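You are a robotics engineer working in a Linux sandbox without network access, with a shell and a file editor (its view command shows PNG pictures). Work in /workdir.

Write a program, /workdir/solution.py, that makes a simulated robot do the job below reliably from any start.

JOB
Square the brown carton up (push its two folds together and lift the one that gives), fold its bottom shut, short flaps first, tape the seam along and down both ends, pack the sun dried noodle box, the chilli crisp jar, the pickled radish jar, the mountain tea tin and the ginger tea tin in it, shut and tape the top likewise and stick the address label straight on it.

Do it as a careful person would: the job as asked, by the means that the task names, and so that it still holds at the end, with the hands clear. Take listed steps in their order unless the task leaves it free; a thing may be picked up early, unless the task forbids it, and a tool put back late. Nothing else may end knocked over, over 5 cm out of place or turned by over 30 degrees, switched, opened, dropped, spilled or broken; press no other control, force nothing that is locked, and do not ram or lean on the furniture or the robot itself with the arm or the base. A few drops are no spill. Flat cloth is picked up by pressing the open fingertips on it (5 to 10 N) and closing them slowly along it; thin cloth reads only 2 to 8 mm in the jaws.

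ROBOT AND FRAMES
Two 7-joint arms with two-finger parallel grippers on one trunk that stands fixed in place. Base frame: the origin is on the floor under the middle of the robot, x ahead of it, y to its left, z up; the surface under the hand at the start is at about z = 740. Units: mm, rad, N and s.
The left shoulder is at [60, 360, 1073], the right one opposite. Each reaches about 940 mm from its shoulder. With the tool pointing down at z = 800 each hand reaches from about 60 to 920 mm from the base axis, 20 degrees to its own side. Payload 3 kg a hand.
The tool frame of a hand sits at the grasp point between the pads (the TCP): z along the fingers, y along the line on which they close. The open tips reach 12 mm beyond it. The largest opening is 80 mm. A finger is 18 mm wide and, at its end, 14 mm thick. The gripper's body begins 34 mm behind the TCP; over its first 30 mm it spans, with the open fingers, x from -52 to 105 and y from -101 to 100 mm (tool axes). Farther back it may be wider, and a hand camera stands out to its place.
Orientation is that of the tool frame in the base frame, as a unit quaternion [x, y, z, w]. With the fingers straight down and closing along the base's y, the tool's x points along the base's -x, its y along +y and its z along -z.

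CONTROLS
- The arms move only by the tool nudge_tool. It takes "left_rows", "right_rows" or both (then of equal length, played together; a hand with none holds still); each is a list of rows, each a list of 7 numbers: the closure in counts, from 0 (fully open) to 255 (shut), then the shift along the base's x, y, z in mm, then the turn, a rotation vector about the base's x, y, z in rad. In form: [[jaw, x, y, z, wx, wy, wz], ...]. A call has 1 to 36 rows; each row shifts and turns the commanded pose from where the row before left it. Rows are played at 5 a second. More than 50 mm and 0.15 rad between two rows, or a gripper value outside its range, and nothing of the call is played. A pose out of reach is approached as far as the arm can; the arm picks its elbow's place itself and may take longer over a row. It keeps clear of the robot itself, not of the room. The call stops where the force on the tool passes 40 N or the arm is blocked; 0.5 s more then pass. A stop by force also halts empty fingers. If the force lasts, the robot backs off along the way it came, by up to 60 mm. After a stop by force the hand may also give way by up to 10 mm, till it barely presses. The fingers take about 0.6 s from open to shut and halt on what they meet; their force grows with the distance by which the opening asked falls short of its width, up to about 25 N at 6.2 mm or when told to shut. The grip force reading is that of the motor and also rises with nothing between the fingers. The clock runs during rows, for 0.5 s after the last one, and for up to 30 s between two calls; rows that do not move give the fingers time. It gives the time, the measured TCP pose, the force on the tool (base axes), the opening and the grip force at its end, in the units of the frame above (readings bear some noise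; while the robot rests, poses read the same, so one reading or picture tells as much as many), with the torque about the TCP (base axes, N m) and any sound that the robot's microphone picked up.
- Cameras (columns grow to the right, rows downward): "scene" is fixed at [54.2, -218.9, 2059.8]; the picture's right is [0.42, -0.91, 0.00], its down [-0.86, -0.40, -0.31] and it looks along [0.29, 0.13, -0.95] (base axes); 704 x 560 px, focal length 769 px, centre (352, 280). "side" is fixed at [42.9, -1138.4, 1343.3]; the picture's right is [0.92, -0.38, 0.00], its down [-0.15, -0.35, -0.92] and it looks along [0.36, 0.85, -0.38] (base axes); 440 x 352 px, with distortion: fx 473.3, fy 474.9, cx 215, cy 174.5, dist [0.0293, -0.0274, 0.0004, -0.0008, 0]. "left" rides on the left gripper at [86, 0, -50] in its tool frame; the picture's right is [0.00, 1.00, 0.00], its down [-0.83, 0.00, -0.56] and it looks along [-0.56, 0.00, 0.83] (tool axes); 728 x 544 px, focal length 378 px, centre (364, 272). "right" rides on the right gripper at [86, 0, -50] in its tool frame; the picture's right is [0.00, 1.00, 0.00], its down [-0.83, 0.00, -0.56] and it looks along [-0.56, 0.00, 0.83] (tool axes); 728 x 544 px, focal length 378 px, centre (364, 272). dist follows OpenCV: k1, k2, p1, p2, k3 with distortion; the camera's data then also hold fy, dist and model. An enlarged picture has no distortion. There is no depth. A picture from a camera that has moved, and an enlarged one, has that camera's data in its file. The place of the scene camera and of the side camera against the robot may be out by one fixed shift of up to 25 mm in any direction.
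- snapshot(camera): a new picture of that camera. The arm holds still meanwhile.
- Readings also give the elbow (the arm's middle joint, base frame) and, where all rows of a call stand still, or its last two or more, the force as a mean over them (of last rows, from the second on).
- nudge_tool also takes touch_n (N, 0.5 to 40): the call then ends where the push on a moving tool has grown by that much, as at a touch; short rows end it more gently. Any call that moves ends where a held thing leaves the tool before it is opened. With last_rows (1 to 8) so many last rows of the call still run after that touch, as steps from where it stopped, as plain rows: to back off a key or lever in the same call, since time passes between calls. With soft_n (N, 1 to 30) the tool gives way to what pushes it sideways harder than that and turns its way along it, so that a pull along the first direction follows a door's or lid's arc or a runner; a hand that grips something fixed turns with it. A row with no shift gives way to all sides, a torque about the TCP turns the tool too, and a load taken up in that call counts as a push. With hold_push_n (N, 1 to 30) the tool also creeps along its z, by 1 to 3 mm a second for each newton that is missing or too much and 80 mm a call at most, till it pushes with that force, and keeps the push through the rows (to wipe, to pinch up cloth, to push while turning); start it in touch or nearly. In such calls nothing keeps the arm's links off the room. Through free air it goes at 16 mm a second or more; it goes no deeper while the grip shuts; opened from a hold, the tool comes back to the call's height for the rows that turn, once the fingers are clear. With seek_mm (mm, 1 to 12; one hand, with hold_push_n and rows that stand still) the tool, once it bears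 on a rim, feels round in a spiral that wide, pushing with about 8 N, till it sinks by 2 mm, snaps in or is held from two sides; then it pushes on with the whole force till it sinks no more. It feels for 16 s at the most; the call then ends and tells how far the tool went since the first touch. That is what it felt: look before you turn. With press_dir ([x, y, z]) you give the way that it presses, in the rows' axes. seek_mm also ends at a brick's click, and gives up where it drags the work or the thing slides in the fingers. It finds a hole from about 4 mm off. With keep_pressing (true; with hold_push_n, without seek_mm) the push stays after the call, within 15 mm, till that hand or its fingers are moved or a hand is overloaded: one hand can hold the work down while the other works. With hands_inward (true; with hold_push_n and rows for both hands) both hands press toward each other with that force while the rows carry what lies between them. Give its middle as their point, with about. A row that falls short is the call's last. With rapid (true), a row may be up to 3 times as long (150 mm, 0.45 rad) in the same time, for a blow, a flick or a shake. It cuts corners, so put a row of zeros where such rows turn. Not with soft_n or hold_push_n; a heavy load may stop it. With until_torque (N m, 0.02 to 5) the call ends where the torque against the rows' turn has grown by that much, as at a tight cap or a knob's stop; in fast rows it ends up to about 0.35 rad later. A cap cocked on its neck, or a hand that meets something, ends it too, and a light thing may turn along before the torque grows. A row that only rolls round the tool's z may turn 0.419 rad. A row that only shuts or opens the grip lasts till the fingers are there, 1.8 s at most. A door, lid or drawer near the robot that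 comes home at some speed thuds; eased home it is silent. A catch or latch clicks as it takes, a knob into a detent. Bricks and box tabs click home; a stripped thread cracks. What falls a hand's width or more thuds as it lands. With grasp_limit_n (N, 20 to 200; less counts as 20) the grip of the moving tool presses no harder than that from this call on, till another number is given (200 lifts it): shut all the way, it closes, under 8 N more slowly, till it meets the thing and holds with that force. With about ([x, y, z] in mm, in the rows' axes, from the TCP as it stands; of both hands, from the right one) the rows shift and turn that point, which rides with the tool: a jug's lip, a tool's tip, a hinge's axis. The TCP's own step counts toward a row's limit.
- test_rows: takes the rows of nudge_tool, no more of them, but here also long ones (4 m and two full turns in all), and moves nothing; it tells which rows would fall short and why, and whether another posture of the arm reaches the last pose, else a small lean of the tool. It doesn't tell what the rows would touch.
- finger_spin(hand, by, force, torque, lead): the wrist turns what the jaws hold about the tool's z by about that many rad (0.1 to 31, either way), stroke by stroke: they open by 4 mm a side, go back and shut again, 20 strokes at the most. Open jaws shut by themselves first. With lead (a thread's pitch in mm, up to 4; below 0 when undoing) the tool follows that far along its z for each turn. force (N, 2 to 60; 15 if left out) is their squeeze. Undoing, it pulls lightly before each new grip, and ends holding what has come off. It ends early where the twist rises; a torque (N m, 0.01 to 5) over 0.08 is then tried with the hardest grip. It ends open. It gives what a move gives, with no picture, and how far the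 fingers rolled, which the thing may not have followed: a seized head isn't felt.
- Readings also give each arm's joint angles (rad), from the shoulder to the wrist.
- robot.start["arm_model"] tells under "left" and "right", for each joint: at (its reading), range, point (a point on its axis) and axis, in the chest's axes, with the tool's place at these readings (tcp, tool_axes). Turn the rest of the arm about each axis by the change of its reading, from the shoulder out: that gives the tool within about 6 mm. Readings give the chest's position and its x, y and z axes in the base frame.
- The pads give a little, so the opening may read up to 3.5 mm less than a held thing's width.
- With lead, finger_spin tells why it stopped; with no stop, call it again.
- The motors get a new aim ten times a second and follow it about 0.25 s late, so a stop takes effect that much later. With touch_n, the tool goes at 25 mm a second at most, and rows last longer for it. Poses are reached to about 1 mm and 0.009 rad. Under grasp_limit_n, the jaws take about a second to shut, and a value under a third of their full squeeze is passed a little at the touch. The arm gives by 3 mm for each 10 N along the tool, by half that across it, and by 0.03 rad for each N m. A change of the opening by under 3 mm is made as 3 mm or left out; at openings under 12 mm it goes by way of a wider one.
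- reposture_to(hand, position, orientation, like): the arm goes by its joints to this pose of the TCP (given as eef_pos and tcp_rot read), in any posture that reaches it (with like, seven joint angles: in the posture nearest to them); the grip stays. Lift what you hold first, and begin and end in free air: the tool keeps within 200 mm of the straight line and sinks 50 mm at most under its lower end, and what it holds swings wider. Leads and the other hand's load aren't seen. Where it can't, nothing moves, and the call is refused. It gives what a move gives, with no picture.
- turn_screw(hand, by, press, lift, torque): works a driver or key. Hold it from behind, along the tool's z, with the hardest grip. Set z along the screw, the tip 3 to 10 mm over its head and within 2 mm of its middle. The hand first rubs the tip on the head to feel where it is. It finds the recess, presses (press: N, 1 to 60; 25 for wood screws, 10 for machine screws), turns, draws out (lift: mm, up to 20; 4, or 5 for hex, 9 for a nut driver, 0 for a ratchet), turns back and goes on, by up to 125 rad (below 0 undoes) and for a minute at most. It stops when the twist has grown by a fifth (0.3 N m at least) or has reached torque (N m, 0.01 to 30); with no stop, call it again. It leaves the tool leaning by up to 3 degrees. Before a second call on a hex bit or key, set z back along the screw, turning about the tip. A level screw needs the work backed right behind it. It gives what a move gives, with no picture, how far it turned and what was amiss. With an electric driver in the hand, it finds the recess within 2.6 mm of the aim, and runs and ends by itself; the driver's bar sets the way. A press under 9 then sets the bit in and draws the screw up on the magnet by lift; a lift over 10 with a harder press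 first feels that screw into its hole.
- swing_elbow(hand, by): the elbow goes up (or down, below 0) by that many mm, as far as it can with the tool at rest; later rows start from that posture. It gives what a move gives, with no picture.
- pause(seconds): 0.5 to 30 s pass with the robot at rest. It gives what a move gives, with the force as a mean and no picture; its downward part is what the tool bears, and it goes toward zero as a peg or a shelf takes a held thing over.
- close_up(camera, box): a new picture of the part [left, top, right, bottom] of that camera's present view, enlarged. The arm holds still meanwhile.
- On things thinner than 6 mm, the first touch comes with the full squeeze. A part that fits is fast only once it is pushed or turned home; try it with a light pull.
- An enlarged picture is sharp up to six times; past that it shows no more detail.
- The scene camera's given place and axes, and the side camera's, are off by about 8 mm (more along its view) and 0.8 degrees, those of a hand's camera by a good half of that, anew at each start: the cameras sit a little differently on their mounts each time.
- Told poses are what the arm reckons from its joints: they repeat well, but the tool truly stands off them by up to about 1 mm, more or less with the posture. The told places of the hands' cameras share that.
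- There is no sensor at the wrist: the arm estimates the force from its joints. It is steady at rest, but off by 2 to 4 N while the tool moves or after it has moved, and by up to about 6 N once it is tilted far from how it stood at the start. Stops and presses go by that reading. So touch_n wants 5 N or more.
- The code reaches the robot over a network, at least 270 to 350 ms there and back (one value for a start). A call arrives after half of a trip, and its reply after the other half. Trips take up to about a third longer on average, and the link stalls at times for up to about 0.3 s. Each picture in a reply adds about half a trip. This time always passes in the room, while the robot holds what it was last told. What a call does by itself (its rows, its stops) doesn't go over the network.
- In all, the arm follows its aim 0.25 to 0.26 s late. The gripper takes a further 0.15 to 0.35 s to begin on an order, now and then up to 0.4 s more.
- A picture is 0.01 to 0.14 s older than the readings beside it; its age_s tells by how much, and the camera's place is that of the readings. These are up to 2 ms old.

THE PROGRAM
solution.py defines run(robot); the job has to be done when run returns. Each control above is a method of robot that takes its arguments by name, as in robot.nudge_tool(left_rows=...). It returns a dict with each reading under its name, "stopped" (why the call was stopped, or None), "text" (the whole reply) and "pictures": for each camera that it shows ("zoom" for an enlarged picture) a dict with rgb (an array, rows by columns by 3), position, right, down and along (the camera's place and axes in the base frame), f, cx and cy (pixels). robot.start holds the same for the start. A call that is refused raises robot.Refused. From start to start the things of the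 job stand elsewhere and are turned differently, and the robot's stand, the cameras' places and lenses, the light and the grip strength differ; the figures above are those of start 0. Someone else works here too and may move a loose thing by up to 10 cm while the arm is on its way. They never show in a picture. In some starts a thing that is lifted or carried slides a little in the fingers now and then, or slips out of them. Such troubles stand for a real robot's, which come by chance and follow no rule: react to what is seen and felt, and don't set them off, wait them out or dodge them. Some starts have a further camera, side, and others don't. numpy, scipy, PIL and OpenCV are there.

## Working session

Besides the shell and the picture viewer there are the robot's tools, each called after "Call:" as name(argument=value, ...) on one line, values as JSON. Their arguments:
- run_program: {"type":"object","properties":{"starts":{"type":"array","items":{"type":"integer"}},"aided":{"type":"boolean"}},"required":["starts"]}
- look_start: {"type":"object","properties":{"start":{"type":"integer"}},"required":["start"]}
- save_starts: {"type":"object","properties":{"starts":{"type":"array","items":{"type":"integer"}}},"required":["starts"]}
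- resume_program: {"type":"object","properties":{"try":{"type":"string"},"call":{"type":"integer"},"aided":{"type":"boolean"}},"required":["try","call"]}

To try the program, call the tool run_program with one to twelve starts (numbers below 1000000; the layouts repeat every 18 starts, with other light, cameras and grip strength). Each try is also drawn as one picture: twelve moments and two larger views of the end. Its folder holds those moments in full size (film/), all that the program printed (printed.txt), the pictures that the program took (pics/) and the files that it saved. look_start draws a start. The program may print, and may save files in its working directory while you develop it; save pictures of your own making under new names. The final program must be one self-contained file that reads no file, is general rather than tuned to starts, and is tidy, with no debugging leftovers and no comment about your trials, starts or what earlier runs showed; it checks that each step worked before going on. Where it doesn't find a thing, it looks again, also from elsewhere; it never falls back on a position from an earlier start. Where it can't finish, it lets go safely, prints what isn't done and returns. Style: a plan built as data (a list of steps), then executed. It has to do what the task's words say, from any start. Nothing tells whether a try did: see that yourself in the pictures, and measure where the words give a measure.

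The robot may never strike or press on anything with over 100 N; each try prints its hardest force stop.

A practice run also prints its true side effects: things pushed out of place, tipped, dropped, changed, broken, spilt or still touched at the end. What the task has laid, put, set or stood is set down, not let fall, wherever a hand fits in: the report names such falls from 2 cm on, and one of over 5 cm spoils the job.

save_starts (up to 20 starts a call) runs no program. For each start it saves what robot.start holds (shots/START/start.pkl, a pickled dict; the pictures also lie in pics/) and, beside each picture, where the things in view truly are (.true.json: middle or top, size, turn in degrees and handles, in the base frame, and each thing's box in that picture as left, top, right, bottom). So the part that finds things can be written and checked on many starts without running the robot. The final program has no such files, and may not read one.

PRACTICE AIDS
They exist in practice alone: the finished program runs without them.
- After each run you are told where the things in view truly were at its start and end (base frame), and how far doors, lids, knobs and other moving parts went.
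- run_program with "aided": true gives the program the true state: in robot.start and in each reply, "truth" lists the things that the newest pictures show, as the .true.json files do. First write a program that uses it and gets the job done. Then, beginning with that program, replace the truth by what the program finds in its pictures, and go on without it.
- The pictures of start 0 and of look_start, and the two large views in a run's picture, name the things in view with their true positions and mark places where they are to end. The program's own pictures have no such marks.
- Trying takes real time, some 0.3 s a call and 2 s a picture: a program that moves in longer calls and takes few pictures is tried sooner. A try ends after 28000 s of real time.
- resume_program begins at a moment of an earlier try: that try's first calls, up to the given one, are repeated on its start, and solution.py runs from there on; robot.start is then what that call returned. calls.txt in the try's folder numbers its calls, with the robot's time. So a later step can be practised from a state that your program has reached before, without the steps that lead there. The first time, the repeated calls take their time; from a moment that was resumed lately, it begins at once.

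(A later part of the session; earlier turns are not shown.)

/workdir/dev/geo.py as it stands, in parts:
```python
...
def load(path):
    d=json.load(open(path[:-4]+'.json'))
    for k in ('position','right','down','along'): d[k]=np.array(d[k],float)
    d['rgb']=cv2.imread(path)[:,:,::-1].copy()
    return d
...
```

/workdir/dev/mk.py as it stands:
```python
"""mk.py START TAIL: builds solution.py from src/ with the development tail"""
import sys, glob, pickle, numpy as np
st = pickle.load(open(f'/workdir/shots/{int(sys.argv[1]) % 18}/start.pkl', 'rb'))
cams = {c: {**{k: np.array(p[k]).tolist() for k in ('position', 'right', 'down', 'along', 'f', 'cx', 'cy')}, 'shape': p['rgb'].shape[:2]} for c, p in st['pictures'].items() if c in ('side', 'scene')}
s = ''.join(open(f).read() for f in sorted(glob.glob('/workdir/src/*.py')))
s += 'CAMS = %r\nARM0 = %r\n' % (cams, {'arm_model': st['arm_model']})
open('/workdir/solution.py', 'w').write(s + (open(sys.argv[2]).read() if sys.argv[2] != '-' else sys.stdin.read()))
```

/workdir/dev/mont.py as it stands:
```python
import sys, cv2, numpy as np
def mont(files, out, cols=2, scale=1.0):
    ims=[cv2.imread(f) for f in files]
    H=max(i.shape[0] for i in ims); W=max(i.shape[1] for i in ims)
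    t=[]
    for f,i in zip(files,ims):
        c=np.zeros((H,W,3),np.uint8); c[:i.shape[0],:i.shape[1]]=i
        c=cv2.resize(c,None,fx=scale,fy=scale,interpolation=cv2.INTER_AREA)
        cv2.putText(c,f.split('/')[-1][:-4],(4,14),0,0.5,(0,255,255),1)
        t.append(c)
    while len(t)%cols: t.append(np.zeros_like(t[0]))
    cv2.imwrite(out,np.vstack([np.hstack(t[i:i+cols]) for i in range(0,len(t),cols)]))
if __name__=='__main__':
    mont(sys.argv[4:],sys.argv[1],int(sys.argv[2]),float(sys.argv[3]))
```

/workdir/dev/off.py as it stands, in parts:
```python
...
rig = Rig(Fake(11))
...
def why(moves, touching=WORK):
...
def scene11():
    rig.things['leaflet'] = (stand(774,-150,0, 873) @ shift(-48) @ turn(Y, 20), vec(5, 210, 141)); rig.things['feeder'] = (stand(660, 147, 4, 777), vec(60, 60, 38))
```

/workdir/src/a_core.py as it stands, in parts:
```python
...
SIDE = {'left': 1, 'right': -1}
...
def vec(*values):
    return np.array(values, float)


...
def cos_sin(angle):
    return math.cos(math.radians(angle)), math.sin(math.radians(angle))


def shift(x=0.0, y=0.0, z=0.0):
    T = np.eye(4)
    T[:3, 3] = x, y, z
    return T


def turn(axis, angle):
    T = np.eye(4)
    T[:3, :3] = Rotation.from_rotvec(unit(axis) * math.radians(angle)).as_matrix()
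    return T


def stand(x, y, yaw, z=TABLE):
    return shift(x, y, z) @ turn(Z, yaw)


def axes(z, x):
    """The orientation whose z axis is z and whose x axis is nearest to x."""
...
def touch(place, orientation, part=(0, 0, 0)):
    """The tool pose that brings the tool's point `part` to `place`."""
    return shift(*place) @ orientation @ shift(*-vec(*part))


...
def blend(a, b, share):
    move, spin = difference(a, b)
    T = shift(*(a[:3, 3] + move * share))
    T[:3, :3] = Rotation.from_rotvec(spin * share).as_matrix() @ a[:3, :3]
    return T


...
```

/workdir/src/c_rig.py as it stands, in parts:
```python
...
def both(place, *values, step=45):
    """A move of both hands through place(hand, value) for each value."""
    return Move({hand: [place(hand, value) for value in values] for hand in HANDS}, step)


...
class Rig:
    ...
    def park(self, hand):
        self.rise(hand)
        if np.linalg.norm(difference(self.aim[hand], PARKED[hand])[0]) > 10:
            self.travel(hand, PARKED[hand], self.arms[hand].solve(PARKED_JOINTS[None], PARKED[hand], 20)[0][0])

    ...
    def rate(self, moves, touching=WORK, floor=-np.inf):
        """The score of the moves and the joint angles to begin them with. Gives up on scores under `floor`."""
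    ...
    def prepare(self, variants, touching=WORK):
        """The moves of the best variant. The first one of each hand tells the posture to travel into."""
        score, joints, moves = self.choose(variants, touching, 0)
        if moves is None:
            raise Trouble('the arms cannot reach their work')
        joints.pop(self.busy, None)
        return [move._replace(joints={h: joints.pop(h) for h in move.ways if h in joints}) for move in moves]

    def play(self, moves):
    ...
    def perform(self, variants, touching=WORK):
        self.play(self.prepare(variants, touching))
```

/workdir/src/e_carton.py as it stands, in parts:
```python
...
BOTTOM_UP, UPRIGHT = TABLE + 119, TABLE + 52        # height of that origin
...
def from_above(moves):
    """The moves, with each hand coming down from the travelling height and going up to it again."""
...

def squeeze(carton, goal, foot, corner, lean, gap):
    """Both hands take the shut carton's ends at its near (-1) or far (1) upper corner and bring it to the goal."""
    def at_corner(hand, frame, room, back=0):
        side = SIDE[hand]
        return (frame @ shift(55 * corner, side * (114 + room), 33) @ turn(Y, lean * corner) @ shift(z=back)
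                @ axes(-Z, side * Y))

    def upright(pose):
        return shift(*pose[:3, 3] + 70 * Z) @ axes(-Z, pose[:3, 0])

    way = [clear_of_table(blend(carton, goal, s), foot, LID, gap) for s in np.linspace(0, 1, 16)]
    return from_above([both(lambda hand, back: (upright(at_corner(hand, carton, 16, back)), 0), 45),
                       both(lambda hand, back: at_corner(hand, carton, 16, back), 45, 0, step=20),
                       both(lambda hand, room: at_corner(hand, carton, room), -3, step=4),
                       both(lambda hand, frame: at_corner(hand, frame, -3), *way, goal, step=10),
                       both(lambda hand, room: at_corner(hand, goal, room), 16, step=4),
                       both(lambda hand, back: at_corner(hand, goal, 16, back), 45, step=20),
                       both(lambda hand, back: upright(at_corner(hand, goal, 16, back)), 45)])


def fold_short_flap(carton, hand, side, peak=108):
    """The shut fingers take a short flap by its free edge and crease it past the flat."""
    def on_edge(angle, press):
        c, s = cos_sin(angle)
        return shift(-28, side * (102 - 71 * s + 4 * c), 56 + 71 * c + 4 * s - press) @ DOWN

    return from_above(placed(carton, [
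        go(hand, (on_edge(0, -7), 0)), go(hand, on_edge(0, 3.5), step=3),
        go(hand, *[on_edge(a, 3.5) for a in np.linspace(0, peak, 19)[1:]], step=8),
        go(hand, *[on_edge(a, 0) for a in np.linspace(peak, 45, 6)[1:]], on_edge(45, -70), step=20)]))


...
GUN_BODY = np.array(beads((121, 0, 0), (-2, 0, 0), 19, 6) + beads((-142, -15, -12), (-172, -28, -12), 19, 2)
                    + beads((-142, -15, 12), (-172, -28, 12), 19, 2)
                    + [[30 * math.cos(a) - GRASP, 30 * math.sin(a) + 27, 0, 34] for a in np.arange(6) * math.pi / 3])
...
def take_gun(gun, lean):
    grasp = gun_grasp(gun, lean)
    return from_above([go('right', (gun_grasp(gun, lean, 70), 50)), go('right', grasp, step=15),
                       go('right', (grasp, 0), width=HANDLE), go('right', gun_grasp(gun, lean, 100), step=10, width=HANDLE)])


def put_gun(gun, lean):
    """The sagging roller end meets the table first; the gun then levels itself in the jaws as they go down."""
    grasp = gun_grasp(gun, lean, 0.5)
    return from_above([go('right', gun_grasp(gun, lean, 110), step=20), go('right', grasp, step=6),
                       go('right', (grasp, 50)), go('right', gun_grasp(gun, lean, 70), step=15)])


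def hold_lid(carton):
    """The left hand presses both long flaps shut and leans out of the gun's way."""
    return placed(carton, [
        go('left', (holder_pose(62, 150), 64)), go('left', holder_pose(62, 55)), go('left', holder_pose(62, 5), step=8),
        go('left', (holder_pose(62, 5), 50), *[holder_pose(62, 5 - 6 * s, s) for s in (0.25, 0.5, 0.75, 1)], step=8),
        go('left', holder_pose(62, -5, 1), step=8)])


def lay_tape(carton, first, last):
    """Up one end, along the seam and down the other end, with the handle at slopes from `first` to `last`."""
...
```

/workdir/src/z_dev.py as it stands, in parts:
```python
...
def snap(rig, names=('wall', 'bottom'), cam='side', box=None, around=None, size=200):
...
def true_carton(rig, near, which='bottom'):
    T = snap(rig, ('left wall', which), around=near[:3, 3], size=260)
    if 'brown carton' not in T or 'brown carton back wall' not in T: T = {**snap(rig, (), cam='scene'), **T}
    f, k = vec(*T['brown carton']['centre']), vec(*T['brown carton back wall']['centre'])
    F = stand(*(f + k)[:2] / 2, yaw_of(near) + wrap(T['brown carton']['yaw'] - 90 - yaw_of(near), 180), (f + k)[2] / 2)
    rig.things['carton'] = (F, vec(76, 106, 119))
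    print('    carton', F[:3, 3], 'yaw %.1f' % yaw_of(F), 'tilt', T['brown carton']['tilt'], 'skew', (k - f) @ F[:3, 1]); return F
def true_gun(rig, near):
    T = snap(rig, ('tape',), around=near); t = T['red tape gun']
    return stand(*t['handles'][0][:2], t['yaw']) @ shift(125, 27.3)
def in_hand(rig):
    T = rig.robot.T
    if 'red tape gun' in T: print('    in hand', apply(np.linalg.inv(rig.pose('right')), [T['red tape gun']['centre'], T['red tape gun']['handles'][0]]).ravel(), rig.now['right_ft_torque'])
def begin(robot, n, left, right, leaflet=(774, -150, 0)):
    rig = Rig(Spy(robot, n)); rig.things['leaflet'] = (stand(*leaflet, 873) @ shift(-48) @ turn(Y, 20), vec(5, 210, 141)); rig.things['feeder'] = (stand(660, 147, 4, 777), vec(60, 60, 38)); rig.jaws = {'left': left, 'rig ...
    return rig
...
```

```bash
cd /workdir && cat > /tmp/a.py <<'E'
exec(open('/workdir/dev/off.py').read()); scene11()
import time
def turn_over(carton, goal, way, pitch=25, cz=0, yawq=0):
    def at_end(hand, frame, tilt, room):
        side = SIDE[hand]; c, s = cos_sin(tilt); edge = 8 * np.sign(tilt)
        return frame @ touch((0, side * (104 + room), edge + cz), axes(vec(0, -side * c, -s), -Z), (-edge, 0, 12))
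    def frame(a):
        s = a/180
        F = blend(carton, goal, s)
        return shift(z=max(0, 950 - F[2,3]) * min(1, 0.3 + 4*min(s,1-s))) @ F @ turn(Y, way * a)
    end = goal @ turn(Y, 180)
    return from_above([both(lambda h, r: (at_end(h, carton, pitch, r), 80), 25), both(lambda h, r: at_end(h, carton, pitch, r), -3, step=4),
        both(lambda h, a: at_end(h, frame(a), pitch * cos_sin(a)[0] + yawq * way * cos_sin(a)[1], -3), *range(0, 181, 6), step=12),
        both(lambda h, r: at_end(h, end, -pitch, r), -3, 25, step=4)])
if __name__ == '__main__':
  for x,y,yaw in ((450,-40,0),(450,-120,0),(410,-160,-15),(520,-100,0),(400,-100,0),(450,-200,0)):
   for way in (1,-1):
    F=stand(x,y,yaw,BOTTOM_UP); G=stand(x,y,yaw,UPRIGHT)
    rig.things['carton']=(F,vec(76,106,119))
    m=turn_over(F,G,way)
    t=time.time(); s=rig.rate(m)[0]; print((x,y,yaw),way,'%.2f'%s,'%.1fs'%(time.time()-t)); why(m)
E
OMP_NUM_THREADS=1 python3 /tmp/a.py | cut -c1-260
```

```text
(450, -40, 0) 1 0.33 0.2s
left [0.38, 0.38, 0.36, 0.33, 0.32, 0.04] err 0 at 29/39 [450.  103.3 856.3] limit j4 0.37 at 22 j4min 2.43 j6 0.94 {}
right [0.33, 0.31, 0.3, 0.26, 0.19, 0.16] err 0 at 34/39 [ 450.  -183.3  856.3] limit j4 0.31 at 23 j4min 2.46 j6 1.10 {}
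arms [2.76, 2.76, 2.75, 2.75, 2.76, 2.77, 2.42, 2.41, 2.41, 2.43, 2.48, 2.53, 2.6, 2.66, 2.74, 2.77, 2.78, 2.79, 2.74, 2.63, 2.54, 2.45, 2.38, 2.32, 2.27, 2.22, 2.19, 2.16, 2.54, 2.52, 2.53, 2.55, 2.53, 2.51, 2.56, 2.53, 2.45, 2.45, 2.5]
(450, -40, 0) -1 -11.19 0.1s
left [-5.6] err 33 at 21/39 [452.7  74.6 951.9] limit j6 0.00 at 16 j4min 1.92 j6 0.06 {'table': (37, 20)}
right [-11.19] err 66 at 21/39 [ 452.7 -154.6  951.9] limit j5 0.00 at 0 j4min 1.95 j6 0.34 {'table': (-21, 20)}
arms [2.89, 2.89, 2.91, 2.94, 2.96, 2.97, 2.6, 2.6, 2.61, 2.62, 2.64, 2.67, 2.7, 2.73, 2.77, 2.8, 2.8, 2.75, 2.69, 2.6, 2.52, 2.44, 2.35, 2.26, 2.23, 2.24, 2.34, 2.43, 2.8, 2.8, 2.84, 2.93, 3.06, 3.2, 3.04, 2.9, 2.75, 2.61, 2.52]
(450, -120, 0) 1 0.33 0.2s
left [0.49, 0.48, 0.47, 0.43, 0.23, -0.06] err 0 at 30/39 [450.   23.3 914.7] limit j4 0.49 at 21 j4min 2.34 j6 0.78 {}
right [0.33, 0.31, 0.31, 0.28, 0.27, 0.19] err 0 at 34/39 [ 450.  -263.3  856.3] limit j4 0.31 at 23 j4min 2.43 j6 1.17 {}
arms [2.75, 2.75, 2.75, 2.75, 2.76, 2.77, 2.42, 2.41, 2.41, 2.43, 2.47, 2.53, 2.59, 2.66, 2.73, 2.77, 2.78, 2.79, 2.74, 2.64, 2.54, 2.44, 2.38, 2.32, 2.27, 2.22, 2.19, 2.16, 2.54, 2.52, 2.53, 2.53, 2.46, 2.34, 2.49, 2.48, 2.45, 2.45, 2.49]
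(450, -120, 0) -1 -18.42 0.1s
left [-1.5] err 9 at 21/39 [452.7  -5.4 951.9] limit j6 0.00 at 0 j4min 1.84 j6 0.01 {'table': (42, 20), 'left stand': (55, 235), 'feeder': (31, 54)}
right [-18.42] err 109 at 21/39 [ 452.7 -234.6  951.9] limit j5 0.00 at 0 j4min 1.91 j6 0.53 {'table': (-21, 4)}
arms [2.83, 2.83, 2.87, 2.88, 2.89, 2.9, 2.55, 2.54, 2.58, 2.62, 2.64, 2.67, 2.7, 2.73, 2.74, 2.75, 2.73, 2.69, 2.61, 2.52, 2.45, 2.39, 2.38, 2.3, 2.23, 2.18, 2.23, 2.33, 2.71, 2.71, 2.78, 2.91, 3.0, 3.0, 3.0, 2.89, 2.71, 2.58, 2.51]
(410, -160, -15) 1 -0.66 0.1s
left [0.6, 0.6, 0.59, 0.57, 0.04, 0.03] err 0 at 29/39 [447.1 -21.6 856.3] limit j4 0.63 at 22 j4min 2.16 j6 0.94 {}
right [-0.66] err 6 at 23/39 [ 377.6 -270.4  953.8] limit j4 0.00 at 22 j4min 2.76 j6 0.96 {}
arms [2.77, 2.77, 2.76, 2.75, 2.76, 2.78, 2.42, 2.42, 2.41, 2.42, 2.47, 2.52, 2.59, 2.65, 2.72, 2.77, 2.78, 2.79, 2.73, 2.63, 2.54, 2.45, 2.39, 2.33, 2.27, 2.22, 2.2, 2.17, 2.55, 2.5, 2.33, 2.21, 2.02, 1.87, 2.41, 2.53, 2.45, 2.46, 2.53]
(410, -160, -15) -1 -12.94 0.1s
left [-12.94] err 77 at 21/39 [442.3 -50.  951.9] limit j5 0.00 at 0 j4min 1.52 j6 0.30 {'table': (45, 19), 'feeder': (-10, 62)}
right [-7.57] err 45 at 21/39 [ 382.9 -271.4  951.9] limit j5 0.00 at 0 j4min 2.34 j6 0.32 {'table': (-22, 20)}
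arms [2.79, 2.79, 2.83, 2.88, 2.92, 2.95, 2.59, 2.57, 2.61, 2.62, 2.64, 2.67, 2.7, 2.73, 2.77, 2.8, 2.8, 2.73, 2.65, 2.56, 2.49, 2.43, 2.41, 2.33, 2.29, 2.3, 2.34, 2.4, 2.79, 2.79, 2.83, 2.9, 2.87, 2.86, 2.86, 2.85, 2.75, 2.65, 2.55]
(520, -100, 0) 1 -0.23 0.2s
left [-0.23, -0.24, -0.25, -0.27, -0.3, -0.33] err 0 at 29/39 [520.   43.3 856.3] limit j4 0.65 at 21 j4min 2.16 j6 0.89 {'feeder': (61, -14)}
right [0.53, 0.52, 0.51, 0.5, 0.47, 0.4] err 0 at 34/39 [ 520.  -243.3  856.3] limit j4 0.52 at 23 j4min 2.22 j6 1.16 {}
arms [2.76, 2.76, 2.75, 2.75, 2.76, 2.76, 2.41, 2.4, 2.41, 2.43, 2.48, 2.53, 2.6, 2.67, 2.74, 2.78, 2.78, 2.79, 2.73, 2.63, 2.54, 2.45, 2.39, 2.32, 2.27, 2.21, 2.18, 2.14, 2.52, 2.49, 2.5, 2.52, 2.54, 2.53, 2.53, 2.49, 2.45, 2.45, 2.49]
(520, -100, 0) -1 -22.41 0.1s
left [-9.34] err 56 at 21/39 [522.7  14.6 951.9] limit j5 0.00 at 0 j4min 1.54 j6 0.20 {'table': (46, 20), 'feeder': (8, -14)}
right [-22.41] err 133 at 21/39 [ 522.7 -214.6  951.9] limit j5 0.00 at 0 j4min 1.60 j6 0.57 {'table': (-18, -1), 'leaflet': (74, 22)}
arms [2.79, 2.79, 2.8, 2.82, 2.85, 2.88, 2.52, 2.5, 2.55, 2.59, 2.63, 2.67, 2.7, 2.72, 2.73, 2.72, 2.71, 2.69, 2.61, 2.54, 2.47, 2.42, 2.39, 2.38, 2.3, 2.21, 2.21, 2.28, 2.66, 2.68, 2.77, 2.91, 3.06, 3.21, 3.02, 2.87, 2.73, 2.6, 2.54]
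(400, -100, 0) 1 0.17 0.2s
left [0.32, 0.32, 0.3, 0.25] err 0 at 29/39 [400.   43.3 856.3] limit j4 0.32 at 21 j4min 2.50 j6 0.84 {}
right [0.17, 0.15, 0.15, 0.1, 0.04, 0.02] err 0 at 38/39 [ 400.  -243.3 1090. ] limit j4 0.15 at 23 j4min 2.60 j6 1.15 {}
arms [2.76, 2.76, 2.75, 2.75, 2.76, 2.78, 2.42, 2.42, 2.41, 2.42, 2.47, 2.52, 2.59, 2.66, 2.73, 2.77, 2.78, 2.79, 2.74, 2.64, 2.54, 2.44, 2.38, 2.31, 2.27, 2.22, 2.19, 2.17, 2.55, 2.53, 2.55, 2.53, 2.45, 2.32, 2.49, 2.49, 2.46, 2.45, 2.5]
(400, -100, 0) -1 -13.07 0.1s
left [-0.11] err 0 at 21/39 [402.7  14.6 951.9] limit j6 0.00 at 12 j4min 2.10 j6 0.04 {'table': (29, 20), 'feeder': (59, 102)}
right [-13.07] err 78 at 21/39 [ 402.7 -214.6  951.9] limit j5 0.00 at 0 j4min 2.13 j6 0.43 {'table': (-22, 16)}
arms [2.87, 2.87, 2.89, 2.91, 2.93, 2.95, 2.6, 2.6, 2.61, 2.62, 2.64, 2.67, 2.68, 2.7, 2.75, 2.77, 2.76, 2.72, 2.66, 2.6, 2.55, 2.46, 2.38, 2.3, 2.28, 2.29, 2.39, 2.43, 2.78, 2.78, 2.83, 2.92, 2.93, 2.94, 2.94, 2.91, 2.76, 2.63, 2.57]
(450, -200, 0) 1 0.39 0.2s
left [0.54, 0.52, 0.49, 0.46, 0.03, -0.02] err 0 at 31/39 [450.  -56.7 973.1] limit j5 0.56 at 21 j4min 2.19 j6 0.56 {}
right [0.39, 0.38, 0.37, 0.35, 0.33, 0.28] err 0 at 34/39 [ 450.  -343.3  856.3] limit j4 0.37 at 23 j4min 2.35 j6 1.28 {}
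arms [2.59, 2.59, 2.58, 2.61, 2.69, 2.78, 2.42, 2.41, 2.41, 2.42, 2.47, 2.52, 2.59, 2.66, 2.73, 2.69, 2.59, 2.5, 2.42, 2.36, 2.33, 2.31, 2.32, 2.31, 2.26, 2.22, 2.19, 2.16, 2.54, 2.52, 2.46, 2.28, 2.1, 1.97, 2.14, 2.35, 2.4, 2.44, 2.49]
(450, -200, 0) -1 -27.33 0.1s
left [-0.28] err 2 at 21/39 [452.7 -85.4 951.9] limit j6 0.00 at 11 j4min 1.72 j6 0.03 {'table': (38, 20), 'feeder': (32, 81)}
right [-27.33] err 162 at 21/39 [ 452.7 -314.6  951.9] limit j5 0.00 at 0 j4min 1.80 j6 0.58 {'table': (-18, -14)}
arms [2.59, 2.59, 2.58, 2.61, 2.69, 2.81, 2.5, 2.5, 2.52, 2.54, 2.57, 2.59, 2.62, 2.65, 2.67, 2.69, 2.69, 2.7, 2.68, 2.59, 2.51, 2.46, 2.44, 2.44, 2.4, 2.28, 2.25, 2.28, 2.68, 2.72, 2.7, 2.62, 2.58, 2.59, 2.59, 2.59, 2.59, 2.59, 2.59]
```

```bash
cd /workdir && python3 - <<'E'
import re
s=open('src/e_carton.py').read()
a=s.index('def squeeze('); b=s.index('def fold_short_flap(')
new='''def carry(carton, goal, over=False, sway=0):
    """Both hands press their open fingertips on the carton's ends and bring it to the goal, turning it over if asked."""
    level, camera, first, last = (-10, -1, 45, -35) if over else (30, 1, 45, 45)

    def at_end(hand, frame, tilt, room):
        side, edge, (c, s) = SIDE[hand], 8 * np.sign(tilt), cos_sin(tilt)
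        return frame @ touch((0, side * (104 + room), level + edge), axes(vec(0, -side * c, -s), camera * Z),
                             (camera * edge, 0, 12))

    def on_way(hand, share):
        frame, (c, s) = blend(carton, goal, share), cos_sin(180 * share)
        frame[2, 3] = 950 if over else frame[2, 3] + 20
        tilt = c * (first if c > 0 else -last) + sway * s if over else first
        return at_end(hand, frame @ turn(Y, 180 * share * over), tilt, -3)

    end = goal @ turn(Y, 180 * over)
    return from_above([both(lambda hand, room: (at_end(hand, carton, first, room), 80), 25),
                       both(lambda hand, room: at_end(hand, carton, first, room), 3, -3, step=4),
                       both(on_way, *np.linspace(0, 1, 25), step=14),
                       both(lambda hand, gap: shift(z=gap) @ at_end(hand, end, last, -3), 10, step=14),
                       both(lambda hand, room: at_end(hand, end, last, room), -3, 25, step=4),
                       both(lambda hand, room: at_end(hand, end, last, room), 50)])


'''
open('src/e_carton.py','w').write(s[:a]+new+s[b:])
E
cat > /tmp/a.py <<'E'
exec(open('/workdir/dev/off.py').read()); scene11()
for n,p in (('jar1',(311,208)),('jar2',(332,110)),('tin1',(460,184)),('tin2',(518,116))): rig.things[n]=(stand(*p,0,774),vec(25,25,34))
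rig.things['noodle']=(stand(630,-45,0,760),vec(22,58,20))
rig.things['gun']=(stand(533,-355,7,769),vec(50,50,29))
F=stand(434.5,-137,-14,BOTTOM_UP); rig.things['carton']=(F,vec(76,106,119))
m=carry(F,stand(400,-170,-20,BOTTOM_UP)); print(rig.rate(m)[0]); why(m)
for st in ((400,-170,-20),(410,-160,-15)):
  F=stand(*st,BOTTOM_UP); rig.things['carton']=(F,vec(76,106,119))
  for g in (st,(450,-130,0)):
   for sway in (0,20,-20):
    m=carry(F,stand(*g,UPRIGHT),True,sway); print(st,g,sway,'%.2f'%rig.rate(m)[0]); why(m)
E
OMP_NUM_THREADS=1 python3 /tmp/a.py | grep -v ^arms | cut -c1-260
```

```text
-0.3355549511171596
left [0.61, 0.61, 0.6, 0.6, 0.57, 0.36] err 0 at 4/24 [469.1   1.9 899.8] limit j4 0.71 at 3 j4min 2.21 j6 0.61 {}
right [-0.34] err 3 at 17/24 [ 342.5 -328.   899.8] limit j4 0.00 at 16 j4min 2.74 j6 1.27 {'mast': (10, 432)}
(400, -170, -20) (400, -170, -20) 0 -15.92
left [0.12, 0.12, 0.11, 0.11, 0.09, 0.09] err 0 at 22/38 [433.1 -59.2 966.3] limit j4 0.62 at 20 j4min 1.99 j6 0.69 {'jar2': (104, 38), 'tin2': (75, 8)}
right [-15.92] err 143 at 21/38 [ 352.1 -275.3  963.7] limit j4 0.00 at 3 j4min 2.81 j6 0.58 {'mast': (-31, 399)}
(400, -170, -20) (400, -170, -20) 20 -8.58
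left [0.13, 0.13, 0.12, 0.11, 0.1, 0.09] err 0 at 9/38 [439.7 -62.  951.3] limit j4 0.69 at 21 j4min 1.84 j6 0.57 {'jar2': (101, 38), 'tin2': (75, 8)}
right [-8.58] err 75 at 22/38 [ 354.9 -276.2  964.5] limit j4 0.00 at 3 j4min 2.68 j6 0.88 {'mast': (-31, 414)}
(400, -170, -20) (400, -170, -20) -20 -14.88
left [0.12, 0.11, 0.09, 0.08, 0.07] err 0 at 20/38 [426.6 -56.9 963.7] limit j4 0.54 at 18 j4min 2.10 j6 0.62 {'jar2': (104, 38), 'tin2': (75, 8)}
right [-14.88] err 135 at 17/38 [ 346.1 -273.   953.4] limit j4 0.00 at 2 j4min 2.51 j6 0.03 {'table': (54, 44), 'right stand': (49, 46)}
(400, -170, -20) (450, -130, 0) 0 -0.73
left [0.12, 0.12, 0.1, 0.09, 0.07, 0.02] err 0 at 22/38 [442.  -19.4 966.3] limit j4 0.51 at 19 j4min 2.06 j6 0.64 {'jar2': (114, 15), 'tin1': (75, 27), 'tin2': (89, 8)}
right [-0.73] err 6 at 4/38 [ 351.  -304.5  917.4] limit j4 0.00 at 3 j4min 2.49 j6 0.58 {'mast': (-31, 432), 'gun': (95, 16), 'carton': (28, -27)}
(400, -170, -20) (450, -130, 0) 20 -0.73
left [0.12, 0.12, 0.11, 0.1, 0.09, 0.07] err 0 at 23/38 [446.4 -17.1 966.4] limit j4 0.52 at 32 j4min 1.93 j6 0.69 {'jar2': (114, 15), 'tin1': (75, 27), 'tin2': (89, 8)}
right [-0.73] err 6 at 4/38 [ 351.  -304.5  917.4] limit j4 0.00 at 3 j4min 2.49 j6 0.56 {'mast': (-31, 432), 'gun': (95, 16), 'carton': (28, -27)}
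(400, -170, -20) (450, -130, 0) -20 -2.10
left [0.11, 0.11, 0.09, 0.06, 0.01] err 0 at 21/38 [437.6 -21.7 965.9] limit j5 0.33 at 18 j4min 2.15 j6 0.46 {'jar2': (105, 15), 'tin1': (75, 27), 'tin2': (89, 8)}
right [-2.1] err 18 at 3/38 [ 351.  -304.5  974.9] limit j4 0.00 at 2 j4min 2.57 j6 0.06 {'right stand': (9, 97), 'gun': (95, 16)}
(410, -160, -15) (410, -160, -15) 0 -5.96
left [0.11, 0.1, 0.09, 0.09, 0.06, 0.06] err 0 at 22/38 [433.3 -46.8 966.3] limit j4 0.57 at 19 j4min 2.07 j6 0.68 {'jar2': (105, 28), 'tin2': (75, 7)}
right [-5.96] err 53 at 20/38 [ 369.4 -268.4  961.1] limit j4 0.00 at 17 j4min 2.81 j6 0.22 {}
(410, -160, -15) (410, -160, -15) 20 -1.19
left [0.11, 0.11, 0.11, 0.09, 0.08, 0.06] err 0 at 9/38 [440.1 -49.  951.3] limit j4 0.63 at 21 j4min 1.92 j6 0.60 {'jar2': (105, 28), 'tin2': (75, 7)}
right [-1.19] err 11 at 22/38 [ 374.4 -269.8  964.5] limit j4 0.00 at 21 j4min 2.58 j6 0.76 {'mast': (48, 437)}
(410, -160, -15) (410, -160, -15) -20 -9.41
left [0.1, 0.1, 0.08, 0.08, 0.05] err 0 at 21/38 [429.6 -45.8 965.9] limit j5 0.49 at 18 j4min 2.18 j6 0.57 {'jar2': (105, 28), 'tin2': (75, 7)}
right [-9.41] err 82 at 16/38 [ 366.1 -267.3  950. ] limit j4 0.00 at 15 j4min 2.85 j6 0.16 {'right stand': (-44, 46)}
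(410, -160, -15) (450, -130, 0) 0 0.07
left [0.1, 0.1, 0.09, 0.08, 0.05] err 0 at 22/38 [442.  -18.2 966.3] limit j4 0.49 at 19 j4min 2.12 j6 0.64 {'jar2': (113, 15), 'tin1': (75, 27), 'tin2': (89, 7)}
right [0.07, 0.01, -0.07] err 0 at 4/38 [ 373.  -298.3  917.4] limit j4 0.06 at 3 j4min 2.53 j6 0.75 {'gun': (95, 16), 'carton': (39, -38)}
(410, -160, -15) (450, -130, 0) 20 0.08
left [0.11, 0.1, 0.09, 0.08, 0.07, 0.05] err 0 at 23/38 [446.4 -16.5 966.4] limit j4 0.52 at 32 j4min 1.99 j6 0.65 {'jar2': (114, 15), 'tin1': (75, 27), 'tin2': (89, 7)}
right [0.08, 0.02, -0.07, -0.17] err 0 at 4/38 [ 373.  -298.3  917.4] limit j4 0.06 at 3 j4min 2.45 j6 0.75 {'gun': (95, 16), 'carton': (39, -38)}
(410, -160, -15) (450, -130, 0) -20 0.02
left [0.09, 0.09, 0.08, 0.07, 0.05] err 0 at 21/38 [437.6 -19.9 965.9] limit j5 0.29 at 18 j4min 2.21 j6 0.46 {'jar2': (104, 15), 'tin1': (75, 27), 'tin2': (89, 7)}
right [0.02] err 0 at 4/38 [ 373.  -298.3  917.4] limit j4 0.01 at 18 j4min 2.52 j6 0.73 {'gun': (95, 16), 'carton': (39, -38)}
```

```bash
cd /workdir && python3 - <<'E'
s=open('src/e_carton.py').read()
a=s.index('def carry('); b=s.index('def fold_short_flap(')
new='''def carry(carton, goal):
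    """Both hands press the sides of their fingers on the carton's ends and bring it to the goal."""
    def at_end(hand, frame, room, lift=0):
        return frame @ shift(0, SIDE[hand] * (114 + room), 33 + lift) @ axes(-Z, SIDE[hand] * Y)

    return from_above([both(lambda hand, lift: (at_end(hand, carton, 18, lift), 70), 90),
                       both(lambda hand, room: at_end(hand, carton, room), 18, step=15),
                       both(lambda hand, room: at_end(hand, carton, room), -3, step=4),
                       both(lambda hand, s: at_end(hand, blend(carton, goal, s), -3, 14), *np.linspace(0, 1, 9), step=10),
                       both(lambda hand, room: at_end(hand, goal, room), -3, 18, step=4),
                       both(lambda hand, lift: at_end(hand, goal, 18, lift), 90, step=20)])


def turn_over(carton, goal, sway):
    """Both hands press their open fingertips on the carton's ends and roll it over in the air."""
    def at_end(hand, frame, tilt, room):
        side, edge, (c, s) = SIDE[hand], 8 * np.sign(tilt), cos_sin(tilt)
        return frame @ touch((0, side * (104 + room), edge - 10), axes(vec(0, -side * c, -s), -Z), (-edge, 0, 12))

    def on_way(hand, share):
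        frame, (c, s) = blend(carton, goal, share), cos_sin(180 * share)
        frame[2, 3] = 950
        return at_end(hand, frame @ turn(Y, 180 * share), c * (45 if c > 0 else 35) + sway * s, -3)

    end = goal @ turn(Y, 180)
    return from_above([both(lambda hand, room: (at_end(hand, carton, 45, room), 80), 25),
                       both(lambda hand, room: at_end(hand, carton, 45, room), 3, -3, step=4),
                       both(on_way, *np.linspace(0, 1, 25), step=14),
                       both(lambda hand, gap: shift(z=gap) @ at_end(hand, end, -35, -3), 10, step=14),
                       both(lambda hand, room: at_end(hand, end, -35, room), -3, 10, step=4),
                       both(lambda hand, room: at_end(hand, end, -35, room), 50)])


'''
open('src/e_carton.py','w').write(s[:a]+new+s[b:])
E
cat > /tmp/a.py <<'E'
exec(open('/workdir/dev/off.py').read()); scene11()
from multiprocessing import Pool
for n,p in (('jar1',(311,208)),('jar2',(332,110)),('tin1',(460,184)),('tin2',(518,116))): rig.things[n]=(stand(*p,0,774),vec(25,25,34))
rig.things['noodle']=(stand(630,-45,0,760),vec(22,58,20))
rig.things['gun']=(stand(533,-355,7,769),vec(50,50,29))
def f(st):
  F=stand(*st,BOTTOM_UP); rig.things['carton']=(F,vec(76,106,119))
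  return max(rig.rate(turn_over(F,stand(*st,UPRIGHT),sway))[0] for sway in (0,20))
for yaw in (-15,0,15,30):
  print('yaw',yaw)
  for x in (370,410,450,490,530):
    with Pool(2) as p: print(x, np.round(np.maximum(p.map(f,[(x,y,yaw) for y in (-60,-100,-140,-180,-220)]),-1),2).tolist())
E
OMP_NUM_THREADS=1 python3 /tmp/a.py | grep -v ^arms | cut -c1-260
```

```text
yaw -15
370 [-1.0, -1.0, -1.0, -1.0, -1.0]
410 [-0.23, -0.6, -1.0, -0.1, 0.05]
450 [-0.23, -0.23, -0.2, 0.13, 0.17]
490 [-0.22, -0.21, -0.12, 0.21, 0.28]
530 [-0.18, -0.15, -0.11, -0.04, -0.0]
yaw 0
370 [-0.06, -0.07, -0.07, 0.08, 0.18]
410 [0.14, 0.19, 0.21, 0.24, 0.29]
450 [-0.23, -0.01, 0.27, 0.35, 0.39]
490 [-0.21, -0.22, -0.22, -0.05, -0.04]
530 [-0.23, -0.23, -0.24, -0.05, -0.0]
yaw 15
370 [-0.26, -0.26, -0.27, -1.0, -1.0]
410 [-0.23, -0.25, -0.26, 0.04, -0.04]
450 [0.11, -0.05, -0.05, -0.05, -0.05]
490 [-0.18, -0.05, -0.05, -0.05, -0.04]
530 [-0.24, -0.06, -0.05, -0.05, -0.01]
yaw 30
370 [-1.0, -1.0, -1.0, -1.0, -1.0]
410 [-1.0, -1.0, -1.0, -1.0, -1.0]
450 [-1.0, -1.0, -1.0, -1.0, -1.0]
490 [-0.28, -1.0, -1.0, -1.0, -1.0]
530 [-0.76, -0.76, -1.0, -1.0, -1.0]
```

```bash
cd /workdir && cat > /tmp/t.py <<'E'
def goods11(rig):
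    for n,p in (('jar1',(311,208)),('jar2',(332,110)),('tin1',(460,184)),('tin2',(518,116))): rig.things[n]=(stand(*p,0,774),vec(25,25,34))
    rig.things['noodle']=(stand(630,-45,0,760),vec(22,58,20))
def run(robot):
    rig = begin(robot, 106, 12, 50); goods11(rig)
    gun = stand(409,-398,7)@shift(125,27.3)
    try:
        F = true_carton(rig, stand(434.5,-137,-14,BOTTOM_UP))
        G = stand(405,-170,-17,BOTTOM_UP)
        rig.perform([carry(F, G)])
        rig.park('left'); rig.park('right')
        F = true_carton(rig, G)
        rig.perform(take_gun(gun, lean) for lean in (0, 8, -8))
        rig.load['right'] = GUN_BODY
        snap(rig, ('tape',), around=rig.aim['right'][:3,3]); in_hand(rig)
        moves = rig.prepare([from_above(hold_lid(F) + lay_tape(F, 122, 22))])
        rig.play(moves)
        true_carton(rig, F)
        rig.perform(put_gun(gun, lean) for lean in (0, 8, -8))
        rig.load['right'] = None
        rig.park('right'); rig.park('left')
        print(true_gun(rig, gun[:3,3]))
        true_carton(rig, F)
    except Trouble as e:
        print('TROUBLE', e); snap(rig, ('wall','bottom','tape'), around=(430,-170,860), size=260)
E
python3 dev/mk.py 11 /tmp/t.py; ls runs | grep 054
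```

```text
054_start11
```

Call:
resume_program(try="054_start11", call=106, aided=true)

```text
start 11: the program ran to its end; ended at 385 s after 75 calls; force stops 0; side effects: none; picture: runs/074_start11/film.png
truly, at the start (base frame, mm): brown carton middle [378.0, -52.0, 742.0], turned -90.0 degrees; sun dried noodle box middle [630.0, -45.0, 760.0], turned -90.0 degrees; brown carton inside top [336.0, -52.0, 813.0], turned -90.0 degrees; chilli crisp jar middle [311.0, 208.0, 772.0], turned -33.0 degrees; pickled radish jar middle [332.0, 110.0, 772.0], turned 99.0 degrees; mountain tea tin middle [460.0, 184.0, 774.0], turned -88.0 degrees; ginger tea tin middle [518.0, 116.0, 774.0], turned -79.0 degrees; address label middle [625.0, 143.0, 815.0], turned -86.0 degrees; carton leaflet middle [774.0, -150.0, 873.0], turned -90.0 degrees; brown carton back top flap middle [462.0, -192.0, 751.0], turned to 0.0 degrees (shut 90.0, open 0.0); red tape gun middle [500.0, -369.0, 769.0], turned 7.0 degrees; brown carton right top flap middle [458.0, -222.0, 744.0], turned to -0.0 degrees (shut 90.0, open 0.0); brown carton front top flap middle [461.0, -52.0, 742.0], turned to 0.0 degrees (shut 90.0, open 0.0); brown carton left top flap middle [457.0, -22.0, 748.0], turned to 0.0 degrees (shut 90.0, open 0.0); brown carton back wall middle [378.0, -192.0, 751.0], turned to 178.0 degrees (shut 90.0, open 0.0); brown carton right wall middle [378.0, -222.0, 744.0], turned to 2.0 degrees (shut 90.0, open 0.0)
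truly, at the end (base frame, mm): brown carton middle [336.0, -150.0, 859.0], turned -107.0 degrees; sun dried noodle box middle [630.0, -45.0, 760.0], turned -90.0 degrees; brown carton inside top [405.0, -171.0, 901.0], turned -107.0 degrees; chilli crisp jar middle [311.0, 208.0, 772.0], turned -33.0 degrees; pickled radish jar middle [371.0, 225.0, 772.0], turned 99.0 degrees; mountain tea tin middle [442.0, 225.0, 774.0], turned -90.0 degrees; ginger tea tin middle [505.0, 225.0, 774.0], turned -90.0 degrees; address label middle [625.0, 143.0, 815.0], turned -86.0 degrees; brown carton right bottom flap middle [385.0, -233.0, 903.0], turned to 90.0 degrees (shut 90.0, open 0.0); brown carton right wall middle [375.0, -268.0, 859.0], turned to 90.4 degrees (shut 90.0, open 0.0); brown carton back bottom flap middle [440.0, -180.0, 907.0], turned to 90.3 degrees (shut 90.0, open 0.0); brown carton front bottom flap middle [370.0, -160.0, 907.0], turned to 90.3 degrees (shut 90.0, open 0.0); brown carton right top flap middle [375.0, -268.0, 779.0], turned to 0.0 degrees (shut 90.0, open 0.0); brown carton back wall middle [474.0, -191.0, 859.0], turned to 89.6 degrees (shut 90.0, open 0.0); red tape gun middle [503.0, -369.0, 769.0], turned 7.0 degrees; brown carton left bottom flap middle [425.0, -107.0, 903.0], turned to 90.0 degrees (shut 90.0, open 0.0)
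truly, parts that move: brown carton back top flap turns from 90 (shut) to 0 (open) degrees: 0 at the start, 0 to 1.2 on the way, 0.7 at the end; brown carton right top flap turns from 90 (shut) to 0 (open) degrees: -0 at the start, -0 to -0 on the way, 0 at the end; brown carton front top flap turns from 90 (shut) to 0 (open) degrees: 0 at the start, 0 to 1.2 on the way, 0.9 at the end; brown carton left top flap turns from 90 (shut) to 0 (open) degrees: 0 at the start, 0 to 0 on the way, -0 at the end; brown carton back wall turns from 90 (shut) to 0 (open) degrees: 178 at the start, 89.6 to 178 on the way, 89.6 at the end; brown carton right wall turns from 90 (shut) to 0 (open) degrees: 2 at the start, 2 to 90.4 on the way, 90.4 at the end; brown carton front bottom flap turns from 90 (shut) to 0 (open) degrees: 41.7 at the start, 41.1 to 90.3 on the way, 90.3 at the end; brown carton back bottom flap turns from 90 (shut) to 0 (open) degrees: 49.8 at the start, 44.1 to 90.3 on the way, 90.3 at the end
 -1.1]
139 l [ 383 -236 1090] F[ 1 -2 -1] w70
140 l [ 382 -237 1074] F[1 0 0] w64
141 l [ 383 -237  978] F[0 1 0] w64
142 l [ 384 -237  933] F[ 3 -2  8] w63
143 l [ 387 -230  928] F[ 0 -1  5] w50
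144 l [ 387 -230  925] F[0 0 8] w50
145 r [ 428 -234 1432] F[-1 -2 -3] w22 [-0.2 -0.7  0.4  1.8 -0.1  1.5  0.1]
146 r [ 338  -13 1542] F[ 0  0 -4] w22 [-0.2 -0.5  0.8  1.3 -0.   1.6  0.2]
147 r [ 486   16 1250] F[ 2  1 -3] w22 [-0.2  0.3  0.9  1.3  0.3  1.8  1. ]
148 r [ 466   35 1122] F[ 3  2 -2] w22 [-0.2  0.8  1.   1.3  0.4  2.   1.4]
149 r [ 466   35 1122] F[ 3  2 -3] w22
150 r [ 466   35 1122] F[ 3  2 -3] w22
151 r [476  66 998] F[ 2  2 -1] w22
152 r [ 470   48 1034] F[ 4  6 -2] w23 heard: rip
153 r [ 462   20 1090] F[ 3  1 -1] w22
154 r [ 443  -42 1098] F[ 2  3 12] w22 heard: rip
155 l [ 386 -231  956] F[0 1 0] w50
156 l [ 266 -109  975] F[ 0  0 -1] w50
157 r [ 376 -267 1102] F[ 3  3 10] w22 heard: rip, rip, rip, rip
158 l [ 423 -109  950] F[ 0 -1  0] w50
159 l [ 423 -110  924] F[0 0 8] w50 heard: rip
160 r [ 356 -331 1096] F[ 2  3 -3] w22 heard: rip
161 r [ 325 -431 1000] F[ 2  3 -1] w22
162 r [ 329 -422  964] F[-1 -6  1] w23 heard: rip, rip
163 r [ 350 -352 1028] F[ 1 -2 -3] w23 heard: snap
164 r [ 346 -365 1165] F[ 2  4 -2] w22
165 l [ 423 -109  985] F[ 1 -2 -1] w50
166 l [ 423 -109 1090] F[ 0  0 -2] w50
167 r [ 346 -365 1165] F[ 1  3 -1] w22
168 SNAP back b 90; front b 90; left b 90; left wall 90; right b 90
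    carton [ 405.  -170.5  859. ] yaw -17.0 tilt 90 skew 1.1388002572532194
    score 0.26 [0] {'right': array([-0.7, -0.5,  0.5,  2.5,  0.3,  1.1, -0.4])}
169 l [ 477  232 1156] F[1 0 1] w50 [-0.4 -0.7  0.6  2.4  0.3  1.  -0.5]
170 l [ 330  480 1120] F[ 2 -1 -1] w50 [-0.1 -0.9 -0.2  2.7 -0.2  1.3 -0.2]
171 r [ 326 -525 1129] F[ 2  2 -3] w22 [-1.2 -0.3  0.5  2.2  0.2  2.  -0.3]
172 r [ 463 -392 1089] F[ 0  0 -5] w22 [-0.6 -0.5  0.5  2.5  0.3  1.1 -0.4]
173 r [ 464 -391 1091] F[ 0 -1 -5] w22
174 r [ 464 -391  880] F[ 1  1 -4] w22
175 r [ 465 -392  771] F[-1  1  2] w22
176 r [ 465 -392  771] F[0 1 1] w50
177 r [ 464 -391  838] F[1 0 0] w50
178 r [ 464 -390 1089] F[ 2 -1  0] w50
179 r [ 330 -480 1120] F[0 1 0] w50 [-0.1 -0.9 -0.2  2.7 -0.2  1.3 -0.2]
180 SNAP red tape gun [503.0, -369.0, 769.0] y7.0 t0
[[   1.    -0.1    0.   532.7]
 [   0.1    1.     0.  -355.7]
 [   0.     0.     1.   740. ]
 [   0.     0.     0.     1. ]]
181 SNAP back b 90; front b 90; left b 90; right b 90
    carton [ 405.  -170.5  859. ] yaw -17.0 tilt 90 skew 1.1388002572532194
```

```bash
cd /workdir && ls runs/074_start11/pics | tail -5; sed -n 1,40p runs/074_start11/printed.txt | cut -c1-200; python3 dev/mont.py pics/m.png 2 1 $(ls runs/074_start11/pics/*zoom*.png | tail -3)
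```

```text
207_zoom.png
220_zoom.json
220_zoom.png
221_zoom.json
221_zoom.png
107 SNAP back b 50; front b 42; left b 88; left wall 88; right b 88
    carton [ 434.5 -137.   859. ] yaw -14.0 tilt 90 skew -5.18468556268605
    score 0.08 [0] {'left': array([ 0.7, -0. ,  0. ,  2. ,  0. ,  1.1, -1.1]), 'right': array([ 0.3, -0.6,  0. ,  2.6,  0. ,  1.2, -1.1])}
108 r [ 330 -480 1120] F[ 3 -1  1] w50 [-0.1 -0.9 -0.2  2.7 -0.2  1.3 -0.2]
109 l [ 406   10 1053] F[ 1 -4 -2] w12 [0.2 0.  0.2 2.3 1.1 1.4 0.9]
110 l [ 414   15 1042] F[ 2 -1 -1] w12 [ 0.3  0.   0.3  2.2  0.6  1.3 -0. ]
111 l [ 458   -2 1077] F[ 1 -1 -2] w12 [ 0.4 -0.   0.3  2.1  0.1  1.1 -0.9]
112 l [ 466   -8 1090] F[0 0 0] w12 [ 0.4 -0.   0.4  2.   0.   1.1 -1.1]
113 r [ 403 -265 1090] F[ 0 -1  0] w50 [ 0.3 -0.6 -0.   2.6 -0.   1.2 -1.1]
114 l [ 467  -10 1090] F[ 1  0 -1] w12 | r [ 402 -265 1090] F[ 1 -2  0] w50
115 l [466 -10 982] F[2 0 0] w70 | r [ 402 -265  982] F[ 0 -2  0] w70
116 l [466 -10 892] F[2 0 1] w70 | r [ 402 -265  892] F[ 1 -1  1] w70
117 l [463 -26 891] F[ 3 11  2] w70 | r [ 407 -248  892] F[ -1 -11   0] w70
118 l [440 -60 904] F[ 5 11  0] w70 | r [ 371 -278  905] F[ -2 -12   0] w70
119 l [444 -44 892] F[ 2  0 -1] w70 | r [ 366 -296  892] F[0 0 0] w70
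120 l [443 -45 982] F[2 0 0] w70 | r [ 366 -296  982] F[0 0 1] w70
121 l [ 443  -44 1090] F[ 2  0 -2] w70
122 r [ 366 -296 1090] F[2 1 1] w70
123 l [ 330  480 1120] F[ 2 -1 -1] w70 [-0.1 -0.9 -0.2  2.7 -0.2  1.3 -0.2]
124 r [ 330 -481 1120] F[ 0 -1  2] w70 [-0.1 -0.9 -0.2  2.7 -0.2  1.3 -0.2]
125 SNAP back b 47; front b 42; left b 86; right b 86
    carton [ 403.5 -170.   859. ] yaw -17.0 tilt 90 skew -0.109876203432556
    score 0.30 [0] {'right': array([-0.7, -0.5,  0.5,  2.5,  0.3,  1.2, -0.4])}
126 r [ 464 -391 1090] F[0 1 1] w70 [-0.6 -0.5  0.5  2.5  0.3  1.1 -0.4]
127 r [ 464 -391 1090] F[0 1 1] w70
128 r [ 464 -392  839] F[ 0 -1  1] w50
129 r [ 463 -392  770] F[-1  0  1] w50
130 r [ 463 -392  770] F[-1  0  1] w22
131 r [ 463 -391  870] F[ 0 -1 -5] w22
132 r [ 463 -392 1090] F[ 2  0 -4] w22
133 SNAP red tape gun [498.0, -370.0, 1076.0] y7.0 t19
    in hand [-37.2  17.2  14.5  51.5   0.1 -15.9] [-0.06, 0.39, 0.06]
    score 0.22 [0] {'left': array([-1.3, -0.7,  2. ,  1.4,  0.6,  1.4, -1.1]), 'right': array([-0.2,  0.9,  1. ,  1.3,  0.4,  2. ,  1.4])}
134 r [ 330 -480 1119] F[ 1  2 -2] w22 [-0.1 -0.9 -0.2  2.7 -0.2  1.3 -0.2]
135 l [ 499  422 1405] F[ 1  0 -2] w70 [-0.5 -0.5  0.3  1.8 -0.1  1.4 -0.8]
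136 l [ 544  369 1476] F[ 0  0 -3] w70 [-0.6 -0.4  0.5  1.5 -0.1  1.4 -1. ]
137 l [ 517    4 1364] F[ 0  0 -1] w70 [-0.9 -0.5  1.3  1.5  0.2  1.4 -1. ]
138 l [ 383 -237 1090] F[ 2 -2  0] w70 [-1.2 -0.7  2.   1.4  0.7  1.4 -1.1]
139 l [ 383 -236 1090] F[ 1 -2 -1] w70
140 l [ 382 -237 1074] F[1 0 0] w64
```

View /workdir/pics/m.png

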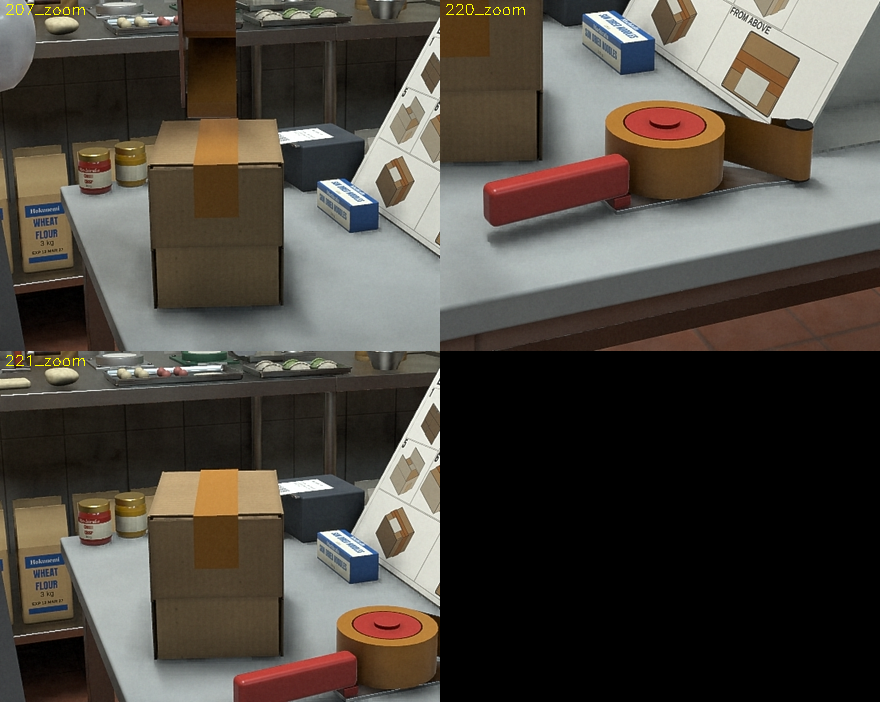

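```bash
cd /workdir && cat >> src/z_dev.py <<'E'
def goods11(rig):
    for n,p in (('jar1',(311,208)),('jar2',(371,225)),('tin1',(442,225)),('tin2',(505,225))): rig.things[n]=(stand(*p,0,774),vec(25,25,34))
    rig.things['noodle']=(stand(630,-45,0,760),vec(22,58,20)); rig.things['gun']=(stand(533,-355,7,769),vec(50,50,29))
E
cat > /tmp/t.py <<'E'
def run(robot):
    rig = begin(robot, 181, 50, 50); goods11(rig)
    try:
        F = true_carton(rig, stand(405,-170,-17,BOTTOM_UP))
        G = stand(440,-140,0,BOTTOM_UP)
        rig.perform([carry(F, G)])
        F = true_carton(rig, G)
        moves = rig.prepare(turn_over(F, stand(450,-110,0,UPRIGHT), sway) for sway in (0, 20))
        for k, m in enumerate(moves):
            rig.play([m._replace(joints={})] if k else [m]) if k else rig.play([m])
            if k in (2, 3, 5): snap(rig, ('left wall', ' top'), around=(440,-130,880), size=300)
        rig.park('left'); rig.park('right')
        true_carton(rig, stand(450,-110,0,UPRIGHT), ' top')
    except Trouble as e:
        print('TROUBLE', e); snap(rig, ('wall','bottom','tape'), around=(430,-170,860), size=260)
E
python3 dev/mk.py 11 /tmp/t.py
```

```text
(no output)
```

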